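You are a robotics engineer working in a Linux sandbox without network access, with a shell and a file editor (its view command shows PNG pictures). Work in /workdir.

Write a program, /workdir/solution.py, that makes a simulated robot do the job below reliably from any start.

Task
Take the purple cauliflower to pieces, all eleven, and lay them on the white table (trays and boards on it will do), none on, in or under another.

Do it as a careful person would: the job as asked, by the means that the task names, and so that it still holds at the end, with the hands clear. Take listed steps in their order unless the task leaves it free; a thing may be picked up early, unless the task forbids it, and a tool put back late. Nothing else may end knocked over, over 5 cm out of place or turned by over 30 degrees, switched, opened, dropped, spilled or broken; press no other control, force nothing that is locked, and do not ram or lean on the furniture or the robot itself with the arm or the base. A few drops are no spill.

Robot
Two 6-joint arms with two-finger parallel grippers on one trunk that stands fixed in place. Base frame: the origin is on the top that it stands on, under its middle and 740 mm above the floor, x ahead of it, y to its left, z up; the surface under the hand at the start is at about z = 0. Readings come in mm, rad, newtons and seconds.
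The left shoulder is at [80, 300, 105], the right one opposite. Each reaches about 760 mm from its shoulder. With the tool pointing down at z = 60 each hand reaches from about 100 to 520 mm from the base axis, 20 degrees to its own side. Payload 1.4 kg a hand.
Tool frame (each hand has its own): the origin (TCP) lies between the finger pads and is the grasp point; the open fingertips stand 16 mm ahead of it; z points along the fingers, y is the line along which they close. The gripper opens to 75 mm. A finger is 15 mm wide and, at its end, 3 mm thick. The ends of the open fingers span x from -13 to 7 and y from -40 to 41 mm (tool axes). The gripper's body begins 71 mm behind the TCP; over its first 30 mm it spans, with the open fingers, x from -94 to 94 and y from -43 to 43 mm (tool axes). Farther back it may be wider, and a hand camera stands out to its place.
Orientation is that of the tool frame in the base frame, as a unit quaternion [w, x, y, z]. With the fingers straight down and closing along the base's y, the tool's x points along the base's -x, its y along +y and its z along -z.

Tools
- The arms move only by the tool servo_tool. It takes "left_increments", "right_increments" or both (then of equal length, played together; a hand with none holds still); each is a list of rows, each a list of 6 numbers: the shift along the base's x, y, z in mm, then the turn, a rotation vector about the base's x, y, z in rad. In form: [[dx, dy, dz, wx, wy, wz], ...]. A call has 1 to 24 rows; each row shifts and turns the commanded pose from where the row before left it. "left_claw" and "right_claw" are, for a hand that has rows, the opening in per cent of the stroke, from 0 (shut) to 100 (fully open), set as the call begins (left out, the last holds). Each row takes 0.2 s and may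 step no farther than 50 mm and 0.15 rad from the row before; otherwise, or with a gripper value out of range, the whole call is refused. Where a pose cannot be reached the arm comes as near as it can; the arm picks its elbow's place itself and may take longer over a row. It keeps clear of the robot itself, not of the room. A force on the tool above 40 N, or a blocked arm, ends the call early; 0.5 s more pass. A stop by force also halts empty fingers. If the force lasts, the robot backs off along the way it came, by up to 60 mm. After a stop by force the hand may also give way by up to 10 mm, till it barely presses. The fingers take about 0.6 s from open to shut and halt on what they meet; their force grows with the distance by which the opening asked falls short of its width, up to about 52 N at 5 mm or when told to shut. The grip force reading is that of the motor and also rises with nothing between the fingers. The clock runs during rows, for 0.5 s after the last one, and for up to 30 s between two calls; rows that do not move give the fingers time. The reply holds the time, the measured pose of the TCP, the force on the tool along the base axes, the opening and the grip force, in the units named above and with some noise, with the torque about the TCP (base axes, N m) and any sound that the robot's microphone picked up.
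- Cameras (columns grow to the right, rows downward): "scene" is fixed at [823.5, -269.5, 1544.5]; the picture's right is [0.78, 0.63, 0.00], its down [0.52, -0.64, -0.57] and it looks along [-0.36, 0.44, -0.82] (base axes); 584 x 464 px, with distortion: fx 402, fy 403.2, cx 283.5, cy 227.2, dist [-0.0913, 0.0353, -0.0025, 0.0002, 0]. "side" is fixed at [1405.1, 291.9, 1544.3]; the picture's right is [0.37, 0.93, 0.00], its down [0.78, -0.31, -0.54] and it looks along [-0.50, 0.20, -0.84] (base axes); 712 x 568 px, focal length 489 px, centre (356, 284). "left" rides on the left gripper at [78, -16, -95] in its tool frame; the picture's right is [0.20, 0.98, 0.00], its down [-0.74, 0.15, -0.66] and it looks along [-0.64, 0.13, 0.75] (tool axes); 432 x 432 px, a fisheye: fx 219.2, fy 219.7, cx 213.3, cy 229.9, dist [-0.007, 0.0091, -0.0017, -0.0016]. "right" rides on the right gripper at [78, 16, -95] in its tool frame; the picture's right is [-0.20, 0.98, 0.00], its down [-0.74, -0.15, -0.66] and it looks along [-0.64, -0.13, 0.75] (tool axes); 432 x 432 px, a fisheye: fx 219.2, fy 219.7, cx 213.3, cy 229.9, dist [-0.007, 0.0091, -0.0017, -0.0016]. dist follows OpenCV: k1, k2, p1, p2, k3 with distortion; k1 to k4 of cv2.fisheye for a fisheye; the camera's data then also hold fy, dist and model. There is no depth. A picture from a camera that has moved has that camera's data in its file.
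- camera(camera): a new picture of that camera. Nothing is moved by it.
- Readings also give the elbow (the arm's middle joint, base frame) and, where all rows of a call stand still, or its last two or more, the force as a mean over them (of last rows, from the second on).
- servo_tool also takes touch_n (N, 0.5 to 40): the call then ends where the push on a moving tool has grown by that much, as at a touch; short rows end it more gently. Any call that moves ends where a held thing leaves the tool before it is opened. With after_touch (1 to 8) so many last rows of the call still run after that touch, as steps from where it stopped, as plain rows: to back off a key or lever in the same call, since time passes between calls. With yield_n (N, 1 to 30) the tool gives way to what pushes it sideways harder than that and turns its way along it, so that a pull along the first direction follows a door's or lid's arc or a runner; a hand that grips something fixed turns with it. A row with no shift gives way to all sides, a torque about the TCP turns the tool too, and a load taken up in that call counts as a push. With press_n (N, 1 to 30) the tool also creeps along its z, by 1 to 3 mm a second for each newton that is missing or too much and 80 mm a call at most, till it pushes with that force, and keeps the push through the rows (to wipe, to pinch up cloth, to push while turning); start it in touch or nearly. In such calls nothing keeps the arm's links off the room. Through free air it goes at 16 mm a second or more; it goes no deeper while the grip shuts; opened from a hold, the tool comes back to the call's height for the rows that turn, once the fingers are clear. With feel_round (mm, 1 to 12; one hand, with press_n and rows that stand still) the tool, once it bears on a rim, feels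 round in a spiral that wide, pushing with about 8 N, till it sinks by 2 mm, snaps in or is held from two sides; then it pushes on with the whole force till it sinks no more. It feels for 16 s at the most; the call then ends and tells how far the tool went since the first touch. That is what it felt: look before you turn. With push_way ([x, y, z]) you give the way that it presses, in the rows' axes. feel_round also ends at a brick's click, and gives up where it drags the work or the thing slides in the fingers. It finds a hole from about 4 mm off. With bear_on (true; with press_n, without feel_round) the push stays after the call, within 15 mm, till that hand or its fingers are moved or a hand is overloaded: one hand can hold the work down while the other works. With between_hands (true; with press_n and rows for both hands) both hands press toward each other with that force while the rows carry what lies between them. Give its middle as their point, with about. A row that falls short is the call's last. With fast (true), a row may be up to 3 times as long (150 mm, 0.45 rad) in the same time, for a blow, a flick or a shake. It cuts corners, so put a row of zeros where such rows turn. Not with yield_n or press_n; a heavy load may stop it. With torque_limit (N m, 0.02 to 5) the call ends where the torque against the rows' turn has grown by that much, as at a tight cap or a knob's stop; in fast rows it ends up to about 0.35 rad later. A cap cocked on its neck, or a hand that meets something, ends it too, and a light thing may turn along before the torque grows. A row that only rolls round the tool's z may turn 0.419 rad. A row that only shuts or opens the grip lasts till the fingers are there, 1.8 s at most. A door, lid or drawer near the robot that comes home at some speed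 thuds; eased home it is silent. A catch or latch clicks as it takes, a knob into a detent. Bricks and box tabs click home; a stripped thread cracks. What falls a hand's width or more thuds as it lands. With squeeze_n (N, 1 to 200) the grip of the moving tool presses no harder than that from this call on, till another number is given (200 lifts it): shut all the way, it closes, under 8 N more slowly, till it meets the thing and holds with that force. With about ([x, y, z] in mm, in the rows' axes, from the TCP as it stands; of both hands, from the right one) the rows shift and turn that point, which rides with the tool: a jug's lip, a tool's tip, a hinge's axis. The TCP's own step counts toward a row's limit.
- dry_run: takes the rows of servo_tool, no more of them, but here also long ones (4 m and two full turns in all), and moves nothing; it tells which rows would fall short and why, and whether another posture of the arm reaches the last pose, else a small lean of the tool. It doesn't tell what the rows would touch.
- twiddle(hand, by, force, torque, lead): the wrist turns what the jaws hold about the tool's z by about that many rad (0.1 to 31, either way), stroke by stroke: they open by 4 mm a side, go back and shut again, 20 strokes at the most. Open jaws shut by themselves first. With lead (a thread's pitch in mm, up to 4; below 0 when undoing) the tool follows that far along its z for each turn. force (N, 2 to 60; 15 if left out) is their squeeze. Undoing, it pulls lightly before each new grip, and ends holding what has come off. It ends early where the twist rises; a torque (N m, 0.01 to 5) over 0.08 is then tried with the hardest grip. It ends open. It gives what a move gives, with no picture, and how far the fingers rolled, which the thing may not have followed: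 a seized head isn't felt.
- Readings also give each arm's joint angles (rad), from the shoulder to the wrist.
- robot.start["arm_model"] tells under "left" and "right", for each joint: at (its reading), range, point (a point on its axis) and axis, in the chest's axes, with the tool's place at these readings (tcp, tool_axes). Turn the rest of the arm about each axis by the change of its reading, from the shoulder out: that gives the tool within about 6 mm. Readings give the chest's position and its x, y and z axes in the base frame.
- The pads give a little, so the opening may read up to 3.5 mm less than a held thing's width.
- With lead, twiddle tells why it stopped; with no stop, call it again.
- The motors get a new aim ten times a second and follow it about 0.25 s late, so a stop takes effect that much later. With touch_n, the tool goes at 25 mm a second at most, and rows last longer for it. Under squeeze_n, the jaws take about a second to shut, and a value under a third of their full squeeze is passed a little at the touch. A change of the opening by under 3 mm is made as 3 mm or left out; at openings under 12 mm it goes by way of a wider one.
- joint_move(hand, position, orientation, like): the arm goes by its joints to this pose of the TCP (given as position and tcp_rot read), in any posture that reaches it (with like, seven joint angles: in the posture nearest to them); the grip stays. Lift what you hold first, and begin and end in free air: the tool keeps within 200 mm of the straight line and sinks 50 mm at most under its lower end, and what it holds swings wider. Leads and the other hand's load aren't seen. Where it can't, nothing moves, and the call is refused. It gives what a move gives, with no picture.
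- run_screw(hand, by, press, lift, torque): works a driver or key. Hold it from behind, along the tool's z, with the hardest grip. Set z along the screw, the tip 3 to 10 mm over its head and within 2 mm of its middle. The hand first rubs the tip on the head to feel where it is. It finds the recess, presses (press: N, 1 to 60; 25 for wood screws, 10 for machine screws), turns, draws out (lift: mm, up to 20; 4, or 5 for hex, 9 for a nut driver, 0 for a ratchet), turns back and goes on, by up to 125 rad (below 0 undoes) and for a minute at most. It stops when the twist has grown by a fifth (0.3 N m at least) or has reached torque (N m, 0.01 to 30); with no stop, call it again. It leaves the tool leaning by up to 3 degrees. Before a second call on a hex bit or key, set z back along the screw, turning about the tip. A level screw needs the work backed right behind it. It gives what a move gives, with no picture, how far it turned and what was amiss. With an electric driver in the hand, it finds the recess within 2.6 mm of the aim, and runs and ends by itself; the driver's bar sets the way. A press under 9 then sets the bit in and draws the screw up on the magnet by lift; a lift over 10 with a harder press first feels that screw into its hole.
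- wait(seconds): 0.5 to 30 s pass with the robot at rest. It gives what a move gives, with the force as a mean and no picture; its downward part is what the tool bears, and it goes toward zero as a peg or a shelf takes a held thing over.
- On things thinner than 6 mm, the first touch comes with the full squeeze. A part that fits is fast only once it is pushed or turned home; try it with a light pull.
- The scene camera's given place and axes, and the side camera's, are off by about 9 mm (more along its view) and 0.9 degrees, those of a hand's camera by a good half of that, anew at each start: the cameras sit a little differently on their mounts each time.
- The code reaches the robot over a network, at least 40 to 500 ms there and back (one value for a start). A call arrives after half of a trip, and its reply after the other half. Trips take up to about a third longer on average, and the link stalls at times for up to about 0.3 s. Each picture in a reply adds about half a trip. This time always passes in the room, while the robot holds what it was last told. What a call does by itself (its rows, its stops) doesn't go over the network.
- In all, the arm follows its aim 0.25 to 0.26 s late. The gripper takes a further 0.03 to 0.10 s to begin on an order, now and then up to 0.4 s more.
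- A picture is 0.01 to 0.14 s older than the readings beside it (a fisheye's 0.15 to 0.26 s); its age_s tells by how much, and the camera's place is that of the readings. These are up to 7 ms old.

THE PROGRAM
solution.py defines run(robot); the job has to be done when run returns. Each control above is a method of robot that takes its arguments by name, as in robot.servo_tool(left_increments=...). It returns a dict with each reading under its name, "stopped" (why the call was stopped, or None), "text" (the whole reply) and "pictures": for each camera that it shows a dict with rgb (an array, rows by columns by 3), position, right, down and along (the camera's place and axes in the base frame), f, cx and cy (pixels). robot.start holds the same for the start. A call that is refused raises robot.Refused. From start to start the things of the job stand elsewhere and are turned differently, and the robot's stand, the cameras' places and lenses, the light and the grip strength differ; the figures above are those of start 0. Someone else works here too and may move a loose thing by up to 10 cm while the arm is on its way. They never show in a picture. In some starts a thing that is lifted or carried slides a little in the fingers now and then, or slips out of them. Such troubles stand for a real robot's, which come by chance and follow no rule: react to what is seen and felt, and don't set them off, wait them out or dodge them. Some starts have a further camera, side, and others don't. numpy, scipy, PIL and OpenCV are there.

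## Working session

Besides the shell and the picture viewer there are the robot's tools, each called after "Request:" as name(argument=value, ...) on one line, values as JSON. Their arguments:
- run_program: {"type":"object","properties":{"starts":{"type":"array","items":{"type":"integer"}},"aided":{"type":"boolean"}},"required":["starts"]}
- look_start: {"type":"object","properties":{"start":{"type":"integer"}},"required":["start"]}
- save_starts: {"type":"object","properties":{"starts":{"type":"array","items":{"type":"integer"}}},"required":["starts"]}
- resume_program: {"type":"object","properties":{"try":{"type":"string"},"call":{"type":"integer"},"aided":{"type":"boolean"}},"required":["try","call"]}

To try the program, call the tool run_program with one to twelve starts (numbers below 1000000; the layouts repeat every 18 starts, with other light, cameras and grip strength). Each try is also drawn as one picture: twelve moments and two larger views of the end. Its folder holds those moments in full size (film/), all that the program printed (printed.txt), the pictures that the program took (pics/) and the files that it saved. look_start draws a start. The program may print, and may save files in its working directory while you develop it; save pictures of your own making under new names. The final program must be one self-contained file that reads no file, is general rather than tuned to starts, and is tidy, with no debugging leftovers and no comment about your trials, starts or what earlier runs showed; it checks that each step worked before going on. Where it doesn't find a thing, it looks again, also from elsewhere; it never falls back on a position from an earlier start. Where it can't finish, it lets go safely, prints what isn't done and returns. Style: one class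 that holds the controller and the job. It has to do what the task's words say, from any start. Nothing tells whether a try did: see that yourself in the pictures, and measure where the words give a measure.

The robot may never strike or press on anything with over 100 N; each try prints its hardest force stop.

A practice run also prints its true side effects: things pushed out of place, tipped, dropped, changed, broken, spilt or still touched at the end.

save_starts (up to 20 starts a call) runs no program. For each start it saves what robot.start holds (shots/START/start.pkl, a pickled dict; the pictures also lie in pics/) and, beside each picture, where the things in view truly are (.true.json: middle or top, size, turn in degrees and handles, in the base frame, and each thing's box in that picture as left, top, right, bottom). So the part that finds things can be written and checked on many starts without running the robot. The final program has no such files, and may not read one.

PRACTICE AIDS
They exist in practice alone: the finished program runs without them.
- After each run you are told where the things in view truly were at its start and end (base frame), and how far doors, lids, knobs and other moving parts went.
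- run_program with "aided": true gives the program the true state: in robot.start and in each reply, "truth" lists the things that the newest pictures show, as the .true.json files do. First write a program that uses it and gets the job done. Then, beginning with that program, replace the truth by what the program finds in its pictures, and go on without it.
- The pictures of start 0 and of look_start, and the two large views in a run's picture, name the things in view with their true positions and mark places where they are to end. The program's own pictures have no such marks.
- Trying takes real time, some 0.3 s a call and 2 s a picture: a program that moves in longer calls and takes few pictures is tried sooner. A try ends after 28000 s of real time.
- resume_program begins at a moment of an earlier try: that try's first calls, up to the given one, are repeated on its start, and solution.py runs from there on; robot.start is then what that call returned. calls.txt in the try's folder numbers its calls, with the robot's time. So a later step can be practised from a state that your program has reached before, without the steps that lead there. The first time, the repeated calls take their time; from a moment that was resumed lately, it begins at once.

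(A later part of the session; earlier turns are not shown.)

```bash
cd /workdir; cat src/head.py src/geom.py src/shape.py src/arm.py src/grips.py src/stage.py
```

```text
"""Takes the purple cauliflower to pieces and lays them apart on the table."""
import functools
import itertools
from types import SimpleNamespace

import cv2
import numpy as np
from scipy import ndimage
from scipy.optimize import least_squares
from scipy.spatial import ConvexHull, cKDTree
from scipy.spatial.distance import cdist
from scipy.spatial.transform import Rotation



# ---------------------------------------------------------------- geometry

X, Y, Z = np.eye(3)
inv = np.linalg.inv
norm = np.linalg.norm


def unit(v):
    v = np.asarray(v, float)
    return v / (norm(v, axis=-1, keepdims=True) + 1e-12)


def dot(a, b):
    return (a * b).sum(-1)


def rot(vector):
    return Rotation.from_rotvec(vector).as_matrix()


def rotvec(matrix):
    return Rotation.from_matrix(matrix[..., :3, :3]).as_rotvec()


def pose(position=(0, 0, 0), axes=np.eye(3)):
    T = np.zeros(np.broadcast_shapes(np.shape(position)[:-1], np.shape(axes)[:-2]) + (4, 4))
    T[..., :3, :3], T[..., :3, 3], T[..., 3, 3] = axes, position, 1
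    return T


def frame(z, y):
    """Axes with the given z, and y as near to the given one as can be."""
    z = unit(z)
    y = unit(y - z * dot(y, z)[..., None])
    return np.stack([np.cross(y, z), y, z + 0 * y], -1)


def square(axes):
    u, _, v = np.linalg.svd(np.asarray(axes, float))
    return u @ v


def apply(T, points):
    """Carries one point or a list of points by one pose or by each of a list of poses."""
    points = np.asarray(points, float)
    shift = T[..., None, :3, 3] if T.ndim > 2 and points.ndim > 1 else T[..., :3, 3]
    return points @ np.swapaxes(T[..., :3, :3], -1, -2) + shift


def about(point, turn):
    """The motion that turns round a point by a rotation vector."""
    R = rot(turn)
    return pose(point - R @ point, R)


def shifted(T, A, B):
    """A pose shifted and turned on the spot by as much as it takes from A to B."""
    return pose(T[:3, 3] + B[:3, 3] - A[:3, 3], square(B[:3, :3] @ A[:3, :3].T @ T[:3, :3]))


def between(A, B, share):
    turn = rotvec(B[:3, :3] @ A[:3, :3].T)
    return pose(A[:3, 3] + share * (B[:3, 3] - A[:3, 3]), rot(share * turn) @ A[:3, :3])


def apart(A, B):
    """Distance and angle between two poses."""
    return norm(A[:3, 3] - B[:3, 3]), norm(rotvec(B[:3, :3] @ A[:3, :3].T))


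def back(T, distance):
    return T @ pose(-distance * Z)


# ---------------------------------------------------------------- the cauliflower's shape
# Its frame: x from the stem to the tip along the edge where the two cut faces meet, z up the upright cut face, and the
# florets on the side of -y. Each floret is a cone from the heart, cut off at its root.

HEART = np.array([10.0, 0, 0])
ROOT = 35.5
CORNERS = dict(
    tip=(0, 45), AB=(31, 90), BD=(61.3, 90), DG=(95.2, 90), GI=(112.2, 90), Is=(142, 90),
    AC=(30.7, 0), CF=(63.4, 0), FH=(95.2, 0), HJ=(114.5, 0), Js=(142, 0), IJ=(141, 46.6),
    ABC=(37.5, 45), BCE=(55.5, 44.1), BDE=(65.2, 60.6), CEF=(64.9, 28.8), DEG=(85.9, 59.1), EFH=(84.5, 32.5),
    EGH=(95.1, 46.5), GHIJ=(111.6, 45.8))
OUTLINES = dict(
    A='tip AB ABC AC', B='AB BD BDE BCE ABC', C='AC CF CEF BCE ABC', D='BD DG DEG BDE', E='BCE BDE DEG EGH EFH CEF',
    F='CF FH EFH CEF', G='DG GI GHIJ EGH DEG', H='FH HJ GHIJ EGH EFH', I='GI Is IJ GHIJ', J='HJ Js IJ GHIJ')
FLORETS = ''.join(OUTLINES)
CORE, STEM = 'K', 'S'  # the stem is the core's free end
# What each part shows on the upright cut face, as corners x, z.
FACE = dict(
    K=[-47, 0, -45, 22, -33, 25, -22, 24, -14, 29, -4, 34, 6, 36, 20, 36.5, 28, 34, 41, 21, 45, 0],
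    I=[-33, 25, -33, 45, -30, 63, -27, 67, -19, 67, -16, 60, -15, 52, -10, 44, -6, 38, -4, 34, -14, 29, -22, 24],
    G=[-4, 34, -4, 39, -8, 49, -16, 60, -19, 67, -14, 78, -4, 83, 1.5, 79, 1, 68, 1, 56, 4, 43, 6, 36],
    D=[6, 36, 5, 43, 7, 58, 1, 68, 1.5, 79, 9, 83, 16, 88, 30, 82, 41, 80, 45, 72, 44.5, 62, 34, 55, 28, 38, 28, 34, 20, 36.5],
    B=[28, 34, 28, 38, 41, 51, 44.5, 62, 48, 68, 55, 70, 62, 66, 73, 49, 72, 40, 65, 34.5, 54, 34, 46, 29, 41, 21],
    A=[41, 21, 58, 25, 65, 34.5, 72, 37, 81, 32, 83, 14, 82, 7, 72, 2, 66, 4, 61, 0.5, 45, 0])
HOLE = [-22, 20, -19, 22.5, -14, 20, -8.5, 13, -15, 15.5]  # a dark pit in that face
BOARD = np.array([120.0, 100.0, 12.0])  # half its length, half its width, and its thickness


def direction(polar, round_x):
    a, b = np.radians(polar), np.radians(round_x)
    return np.stack([np.cos(a), -np.sin(a) * np.cos(b), np.sin(a) * np.sin(b)], -1)


SPHERE = direction(np.degrees(np.arccos(1 - np.arange(0.5, 150) / 75)), np.arange(0.5, 150) * 137.508)


def corner(name):
    return direction(*CORNERS[name])


def convex(points):
    """A convex body by its outermost points in evenly spread directions."""
    points = points[np.unique((points @ SPHERE.T).argmax(0))]
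    return SimpleNamespace(points=points, planes=ConvexHull(points).equations, middle=points.mean(0))


def build_shape():
    radius = np.array([[int(row[i:i + 2]) for i in range(0, len(row), 2)] for row in RADIUS.split()], float)
    shade = np.array([[-1 if c == '.' else int(c) for c in row] for row in SHADE.split()])
    rows, columns = np.indices((shade.shape[0] + 1, shade.shape[1] + 1))
    radius = ndimage.map_coordinates(radius, [rows / 2, columns / 2], order=3, mode='nearest')
    ways = direction(columns * 1.5, 90 - rows * 1.5)
    nodes = HEART + ways * radius[..., None]
    smooth = ways * ndimage.gaussian_filter(radius, 1.2)[..., None]
    normals = unit(np.cross(np.gradient(smooth, axis=1), np.gradient(smooth, axis=0)))
    normals *= np.sign((normals * ways).sum(-1, keepdims=True))
    index = rows * rows.shape[1] + columns
    quads = np.stack([index[:-1, :-1], index[:-1, 1:], index[1:, 1:], index[1:, :-1]], -1).reshape(-1, 4)
    nodes = nodes.reshape(-1, 3)
    cells, normals = nodes[quads].mean(1), unit(normals.reshape(-1, 3)[quads].mean(1))
    depth, axis, roots = [], {}, {}
    for name, outline in OUTLINES.items():
        ring = np.array([corner(c) for c in outline.split()])
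        walls = unit(np.cross(ring, np.roll(ring, 1, 0)))
        depth.append((unit(cells - HEART) @ walls.T * np.sign(walls @ ring.mean(0))).min(1))
        axis[name] = unit(np.average(unit(cells - HEART), 0, (depth[-1] > 0) * norm(cells[:, 1:], axis=1)))
        roots[name] = HEART + ring * (ROOT / (ring @ axis[name]))[:, None]
    owner = np.array(list(FLORETS))[np.argmax(depth, 0)]
    bodies = {name: convex(np.vstack([cells[(owner == name) & (np.max(depth, 0) > 0)], roots[name]]))
              for name in FLORETS}
    stem = np.vstack([-46 * X + 23 * direction(np.full(5, 90), np.linspace(0, 90, 5)), -46 * X])
    bodies[CORE] = convex(np.vstack([stem, *roots.values()]))
    purple = shade.ravel() >= 0
    return SimpleNamespace(nodes=nodes, quads=quads[purple], cells=cells[purple], normals=normals[purple],
                           shade=0.1 * shade.ravel()[purple], owner=owner[purple], axis=axis, bodies=bodies)


SHAPE = build_shape()


def distance_to(body, points):
    """How far points lie outside a convex body; below 0 inside."""
    return (points @ body.planes[:, :3].T + body.planes[:, 3]).max(-1)


def hidden_by(body, points, eye):
    """Which points have the body between them and the eye."""
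    at_point = points @ body.planes[:, :3].T + body.planes[:, 3] + 1.0
    at_eye = body.planes[:, :3] @ eye + body.planes[:, 3] + 1.0
    share = at_point / (at_point - at_eye + 1e-9)
    enter = np.where(at_point > at_eye, share, 0).max(1)
    leave = np.where(at_point > at_eye, 1, share).min(1)
    return enter < leave


# ---------------------------------------------------------------- the arms

HANDS = ('left', 'right')
OTHER = dict(left='right', right='left')
JOINTS = [0, 1, 3, 4, 5, 6]
STIFFNESS = np.array([80e3, 80e3, 80e3, 10e3, 10e3, 10e3])  # N mm for each rad that a joint is off its aim
TIP = np.array([2.0, 0, 16])
FLIP = pose(axes=rot(np.pi * Z))
POLE = np.array([10.0, 0])


def elbow_room(points):
    """How far points lie inside the space over the table that is free of walls, and from the robot's pole."""
    return np.min([700 - points[..., 0], 425 - np.abs(points[..., 1]), points[..., 0] + 190,
                   norm(points[..., :2] - POLE, axis=-1) - 55], 0).min(-1)


def make_arm(model, chest):
    axes = unit(np.array(model['axis'])[JOINTS]) @ chest[:3, :3].T
    points = apply(chest, np.array(model['point'])[JOINTS])
    tool = chest @ pose(model['tcp'], square(np.array(model['tool_axes']).T))
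    wrist = points[5] + axes[5] * dot(points[4] - points[5], axes[5])
    arm = SimpleNamespace(
        home=np.array(model['at'])[JOINTS], limits=np.array(model['range'])[JOINTS].T, axes=axes, points=points, tool=tool,
        cross=np.array([np.cross(np.eye(3), axis) for axis in axes]), wrist=apply(inv(tool), wrist),
        lengths=norm(np.diff(np.vstack([points[1:4], wrist]), axis=0), axis=1))
    arm.zero = bearings(arm, tool)[0]
    arm.signs = np.sign(np.diag(bearings(arm, forward(arm, arm.home + 0.1 * np.eye(6))[0])[0] - arm.zero))
    return arm


def forward(arm, angles):
    """The tool's pose, and a point and the direction of each joint's axis, for one posture or many."""
    change = (angles - arm.home)[..., None, None]
    turns = np.eye(3) + np.sin(change) * arm.cross + (1 - np.cos(change)) * (arm.cross @ arm.cross)
    R, shift, points, axes = np.eye(3), 0, np.empty(angles.shape + (3,)), np.empty(angles.shape + (3,))
    for i in range(6):
        points[..., i, :], axes[..., i, :] = R @ arm.points[i] + shift, R @ arm.axes[i]
        R = R @ turns[..., i, :, :]
        shift = points[..., i, :] - R @ arm.points[i]
    return pose(shift, R) @ arm.tool, points, axes


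def joint_errors(arms, pairs, levels):
    """How far each joint of both arms stands off its reading, going by sightings of the head.

    The two sightings of a pair show it in one place, and those in levels show it upright on the board."""
    def misses(x):
        def seen(sight):
            return forward(arms[sight.hand], sight.angles + x.reshape(2, 6)[HANDS.index(sight.hand)])[0] @ sight.head
        found = [x / 0.04]
        for A, B in (map(seen, pair) for pair in pairs):
            found += [(apply(A, [15, -20, 20]) - apply(B, [15, -20, 20])) / 5, rotvec(A @ inv(B)) / 0.035]
        for A in map(seen, levels):
            found += [(apply(A, [20, -30, 0]) - BOARD)[2:] / 4, A[:2, 2] / 0.02]
        return np.concatenate(found)

    return dict(zip(HANDS, least_squares(misses, np.zeros(12), loss='soft_l1', f_scale=2, x_scale=0.04).x.reshape(2, 6)))


def bearings(arm, T):
    """The six angles that a pose of the tool asks of an ideal arm, and how far the wrist is inside its reach."""
    wrist, z = apply(T, arm.wrist) - arm.points[0], T[..., :3, 2]
    ahead = unit(wrist * [1, 1, 0])
    aside = np.cross(Z, ahead)
    hand = unit(z - aside * dot(z, aside)[..., None])
    upper, fore, short = arm.lengths
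    shoulder = arm.points[1] - arm.points[0]
    out = dot(wrist - short * hand, ahead) - norm(shoulder[:2])
    up = wrist[..., 2] - short * hand[..., 2] - shoulder[2]
    bend = np.arccos(np.clip((out ** 2 + up ** 2 - upper ** 2 - fore ** 2) / (2 * upper * fore), -1, 0.94))
    lift = np.arctan2(up, out) + np.arctan2(fore * np.sin(bend), upper + fore * np.cos(bend))
    pitch = np.arctan2(dot(hand, ahead), -hand[..., 2]) - lift + bend
    hinge = np.cross(aside, hand)
    roll = np.arctan2(dot(T[..., :3, 1], hinge), dot(T[..., :3, 0], hinge))
    angles = [np.arctan2(ahead[..., 1], ahead[..., 0]), lift, bend, pitch, np.arcsin(dot(z, aside).clip(-1, 1)), roll]
    return np.stack(angles, -1), np.minimum(upper + fore - np.hypot(out, up), dot(wrist, ahead) - 100)


def posture(arm, T):
    """Rough joint angles for one pose or many, and how far inside their limits they lie."""
    angles, slack = bearings(arm, T)
    angles = arm.home + arm.signs * (angles - arm.zero)
    margin = np.minimum(angles - arm.limits[0], arm.limits[1] - angles) - [0, 0, 0, 0, 0.2, 0]
    return angles, np.minimum(margin.min(-1), (slack - 10) / 150)


def jacobian(T, points, axes):
    return np.vstack([np.cross(axes, T[:3, 3] - points).T, axes.T])


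def inverse(arm, goal, angles, margin=0.03):
    """Joint angles for a pose of the tool, sought from the given ones; None if there are none."""
    scale = np.repeat([1.0, 200.0], 3)
    for _ in range(40):
        T, points, axes = forward(arm, angles)
        miss = np.r_[goal[:3, 3] - T[:3, 3], rotvec(goal[:3, :3] @ T[:3, :3].T)] * scale
        if norm(miss) < 0.1:
            return angles
        J = jacobian(T, points, axes) * scale[:, None]
        step = np.linalg.solve(J.T @ J + 25 * np.eye(6), J.T @ miss)
        angles = np.clip(angles + step * min(1, 0.4 / np.abs(step).max()), arm.limits[0] + margin, arm.limits[1] - margin)
    return None


def strain(arm, angles, point, force):
    """How far the joints' aims must lie ahead for the hand to exert a force at a point (both in the base frame)."""
    _, points, axes = forward(arm, angles)
    return dot(np.cross(axes, point[..., None, :] - points), force[..., None, :]) / STIFFNESS


def finger_points(gap, spacing=12):
    """Points on the two fingers, in the tool's frame."""
    outline = []
    for z in np.r_[np.arange(16, -26, -spacing), -38, -58]:
        edges = np.interp(-z, [-16, -6, 4, 25, 38, 54], [-3, -12, -21, -40, -60, -95]), np.interp(-z, [-16, 18], [7, 11])
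        outline += [(x, z) for x in np.linspace(*edges, int((edges[1] - edges[0]) / (spacing * (1.6 - z / 30))) + 2)]
    x, z = np.array(outline).T
    thick = np.interp(-z, [-16, 8, 42, 70], [3, 5, 28, 15])
    points = np.vstack([np.c_[x, side * (1e-3 + share * thick), z] for side in (-1, 1) for share in (0, 1)])
    return points + np.sign(points * Y) * np.asarray(gap)[..., None, None] / 2


def palm_points(camera):
    """Points on the rest of a gripper, with its camera."""
    ring = np.radians(np.arange(0, 360, 45))
    points = [[(x, y, z) for x in (-90, -55, -22, 10) for y in (-50, 0, 50) for z in (-82, -65)]]
    points += [np.c_[36 * np.cos(ring) - 44.5, 36 * np.sin(ring), np.full(8, z)] for z in (-100, -135, -170, -205)]
    points.append([camera * share + (1 - share) * np.array([10, 0, -110]) for share in (0, 0.35, 0.7)])
    points.append([camera + [2 + x, y, z - 5] for x in (-14, 14) for y in (-14, 14) for z in (-14, 14)])
    return np.vstack(points)


def hand_points(gap, camera):
    return np.vstack([finger_points(gap), palm_points(camera)])


# ---------------------------------------------------------------- grips, in the head's frame

# A floret comes off along z, so they are taken from the top down. For each: where the tip of the finger on its lower
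# side goes, the way that the fingers point, the way to the other finger, the opening to come with, the force with
# which that tip is worked into a seam, and the least opening of a grip that goes deep enough to hold.
GRIPS = dict(
    D=([26, -43, 70], [-0.15, 0.2, -0.96], [-0.12, 1, 0], 49, 10, 12),
    G=([-23, -15, 68], [0.24, 0.25, -0.94], [0.96, 0, 0.25], 39, 12, 19),
    B=([75, -13, 36], [-0.72, 0.23, -0.66], [-0.68, -0.05, 0.73], 50, 12, 22),
    I=([-36, -18, 19], [0.42, 0.25, -0.88], [0.9, 0.03, 0.43], 42, 5, 19),
    H=([-5.5, -43.5, -9], [0.42, 0.91, 0], Z, 68, 0, 30),
    J=([-14.5, -36.5, -10], [0.47, 0.88, 0], Z, 64, 0, 27),
    E=([-5, -54, 39], [-0.36, 0.68, -0.64], [0.78, 0.59, 0.19], 58, 0, 12),
    F=([19.5, -47, -10], [0.02, 1, 0], Z, 58, 0, 23),
    C=([43, -35, -10], [-0.52, 0.85, 0], Z, 58, 0, 24),
    A=([56.5, -12, -10], [-0.97, 0.24, 0], Z, 52, 0, 19))
TAPER = 0.35  # rad from a tool's z to the middle line of its fingers


def both_rolls(middle, axes, lean=0.0, **rest):
    """The two grips that have their fingertips on either side of a point; side tells which finger is the lower one."""
    rolls = axes @ rot(-lean * Y), axes @ FLIP[:3, :3] @ rot(-lean * Y)
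    return [SimpleNamespace(pose=pose(middle - R @ TIP, R), side=side, **rest) for side, R in zip((-1, 1), rolls)]


def grips_on(name, parts, swings=(0, -0.2, 0.2, -0.4, 0.4)):
    """Ways to take a floret, each with a measure of its faults."""
    tip, z, y, gap, push, _ = GRIPS[name]
    axes, grips = frame(z, y), []
    pivot = tip + axes @ [0, gap / 2 + 1.5, -10 * (push == 0)]
    for swing in swings:
        R = axes @ rot(swing * Y)
        grips += both_rolls(pivot + R[:, 2] * 10 * (push == 0), R, TAPER * (y is Z), name=name, tip=np.array(tip, float), gap=gap,
                            push=push, fault=(swing / 0.3) ** 2)
    dome = np.isin(SHAPE.owner, list(parts))
    for grip in grips:
        in_view = dot(unit(apply(grip.pose, [78, 0, -140]) - SHAPE.cells[dome]), SHAPE.normals[dome]).clip(0).sum()
        grip.fault += (max(0, 350 - in_view) / 90) ** 2
        fingers = apply(grip.pose, np.vstack([finger_points(gap - 18, 5) - margin * X for margin in (0, 4)]))
        for other in set(parts) - {name, CORE, 'J'} if not push else ():  # J is too thin to be in the way
            grip.fault += (max(0, 6 - distance_to(SHAPE.bodies[other], fingers).min()) / 2) ** 2
    return grips


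def stem_grips(parts):
    """Ways to take the stem, with one pad on a cut face and the broad side of the fingers away from the florets."""
    grips = []
    for closing, aside in ((-Y, Z), (Z, -Y)):
        for lean in np.radians(np.arange(-90, 91, 15)):
            z = np.cos(lean) * X - np.sin(lean) * aside
            middle = (-41 if set(parts) & set('IJ') else -36) * X + 11.5 * closing + 5.5 * aside + 4 * z
            grips += both_rolls(middle, frame(z, closing), name=STEM, gap=42, push=0, fault=5 + lean ** 2)
    return [grip for grip in grips if grip.pose[0, 0] > -0.1]


def core_grip(hand, parts):
    """How a hand holds the core: from the upright cut face, between its underside and the seat of floret D.

    While B is there, that seat is too narrow for more than the end of a finger."""
    depth = 15 if 'B' in parts else 19
    return both_rolls([16.5, -depth, 17.5], frame(-Y, Z), 0.3, name=CORE, gap=58, push=0, fault=0, depth=depth)[hand == 'left']


def lookouts(mount):
    """Poses of a hand, in the form of grips, in which its camera faces the dome."""
    along = -direction(78, 38)
    cameras = [pose(HEART - 215 * along, frame(along, rot(roll * along) @ X) @ rot(-0.3 * X)) for roll in np.arange(0, 6.2, 0.52)]
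    return [SimpleNamespace(pose=camera @ inv(mount), name=CORE, gap=75, push=0, fault=0) for camera in cameras]


def root_of(name):
    return HEART + ROOT * SHAPE.axis.get(name, 0)


def resting_poses(parts):
    """The ways in which what is left of the head may lie on a level top, the steadiest first."""
    points = np.vstack([SHAPE.bodies[name].points for name in parts])
    middle = np.average([SHAPE.bodies[name].middle for name in parts], 0, [1 + 1.5 * (name == CORE) for name in parts])
    ways = np.vstack([-Z, Y, SPHERE])
    height = ((points - middle) @ ways.T).max(0)
    steady = height < np.where(ways @ ways.T > 0.94, height, 999).min(1) + 1.5
    downs = [0, 1]
    for i in np.argsort(height):
        if steady[i] and (ways[downs] @ ways[i]).max() < 0.92:
            downs.append(i)
    return [pose((height[i] + middle @ ways[i]) * Z, frame(-ways[i], np.cross(ways[i], [1, 0, 0.01])).T) for i in downs]


# ---------------------------------------------------------------- where the two hands work together

PULL = 27  # N; no floret is pulled harder
BRUISE = 35.5  # N; nor does a finger press harder on one
LAG = 0.43  # rad; an arm counts as blocked when a joint is much farther than this from its aim
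KNUCKLES = np.array([(0, 0, 16), (-90, -50, -70), (-90, 50, -70), (10, -55, -70), (10, 55, -70), (100, 0, -105),
                     (-80, 0, -205), (-10, 0, -205), (-45, -36, -205), (-45, 36, -205)], float)


def strain_cost(arm, T, point, force):
    """How awkward it is for an arm to reach tool poses and to pull there; also the middle line of the arm."""
    angles, margin = posture(arm, T)
    bent = angles + strain(arm, angles, point, force)
    (_, joints, _), (sprung, sprung_joints, _) = forward(arm, angles), forward(arm, bent)
    away, away_margin = posture(arm, back(T, 70))
    margin = np.min([margin, away_margin, np.minimum(bent - arm.limits[0], arm.limits[1] - bent).min(1)], 0)
    points = np.concatenate([apply(T, KNUCKLES), apply(sprung, KNUCKLES), apply(sprung, [[0, 0, 70]])], 1)
    links = np.concatenate([joints[:, 2:], sprung_joints[:, 2:], forward(arm, away)[1][:, 2:]], 1)
    room = np.min([points[..., 2].min(1) - 80, links[..., 2].min(1) - 110, elbow_room(points) - 30, elbow_room(links) - 60], 0)
    jump = norm(sprung[:, :3, 3] - T[:, :3, 3], axis=1)
    cost = (np.maximum(0, 0.2 - margin) / 0.06) ** 2 + (np.maximum(0, -room) / 8) ** 2 + jump / 60
    cost += (np.maximum(0, np.maximum(np.abs(bent - angles).max(1), 0.8 * norm(bent - angles, axis=1)) - LAG) / 0.04) ** 2
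    return cost, angles, np.concatenate([joints[:, 2:], (joints[:, 2:3] + joints[:, 3:4]) / 2], 1)


def stage(arms, hold, grips, faults, point, pull, up, random, near):
    """A pose of the head in which one arm, near to a posture, can hold it and the other can pull along its z at a point.

    The longer up is, the more is it kept upright. Returns the pose, the number of the grip that the other arm takes, and the cost."""
    count, brood = 20000, 4000
    T = pose(random.uniform([220, -120, 120], [500, 120, 380], (count, 3)), Rotation.random(count, random).as_matrix())
    picks = random.integers(len(grips), size=count)
    for spread in np.geomspace(0.5, 0.03, 10):
        force, heart = pull * T[:, :3, 2], apply(T, point)
        fits = strain_cost(arms[0], T @ hold, heart, -force), strain_cost(arms[1], T @ grips[picks], heart, force)
        room = norm(fits[0][2][:, :, None] - fits[1][2][:, None], axis=3).min((1, 2))
        cost = fits[0][0] + fits[1][0] + faults[picks] + (np.maximum(0, 130 - room) / 10) ** 2 + heart[:, 2] / 150
        cost += (heart[:, 1] / 150) ** 2 + (norm(up) - T[:, 2, :3] @ up) ** 2 + 0.15 * norm(fits[0][1] - near, axis=1)
        best = np.argsort(cost)[:int(900 * spread)]
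        result = T[best[0]], picks[best[0]], cost[best[0]]
        parents = np.resize(best, brood)
        T, picks, size = T[parents], picks[parents], spread * (np.arange(brood) >= len(best))[:, None]
        T = pose(T[:, :3, 3] + 100 * size * random.normal(size=(brood, 3)), rot(size * random.normal(size=(brood, 3))) @ T[:, :3, :3])
        picks = np.where(random.random(brood) < 0.5 * size[:, 0], random.integers(len(grips), size=brood), picks)
    return result
```

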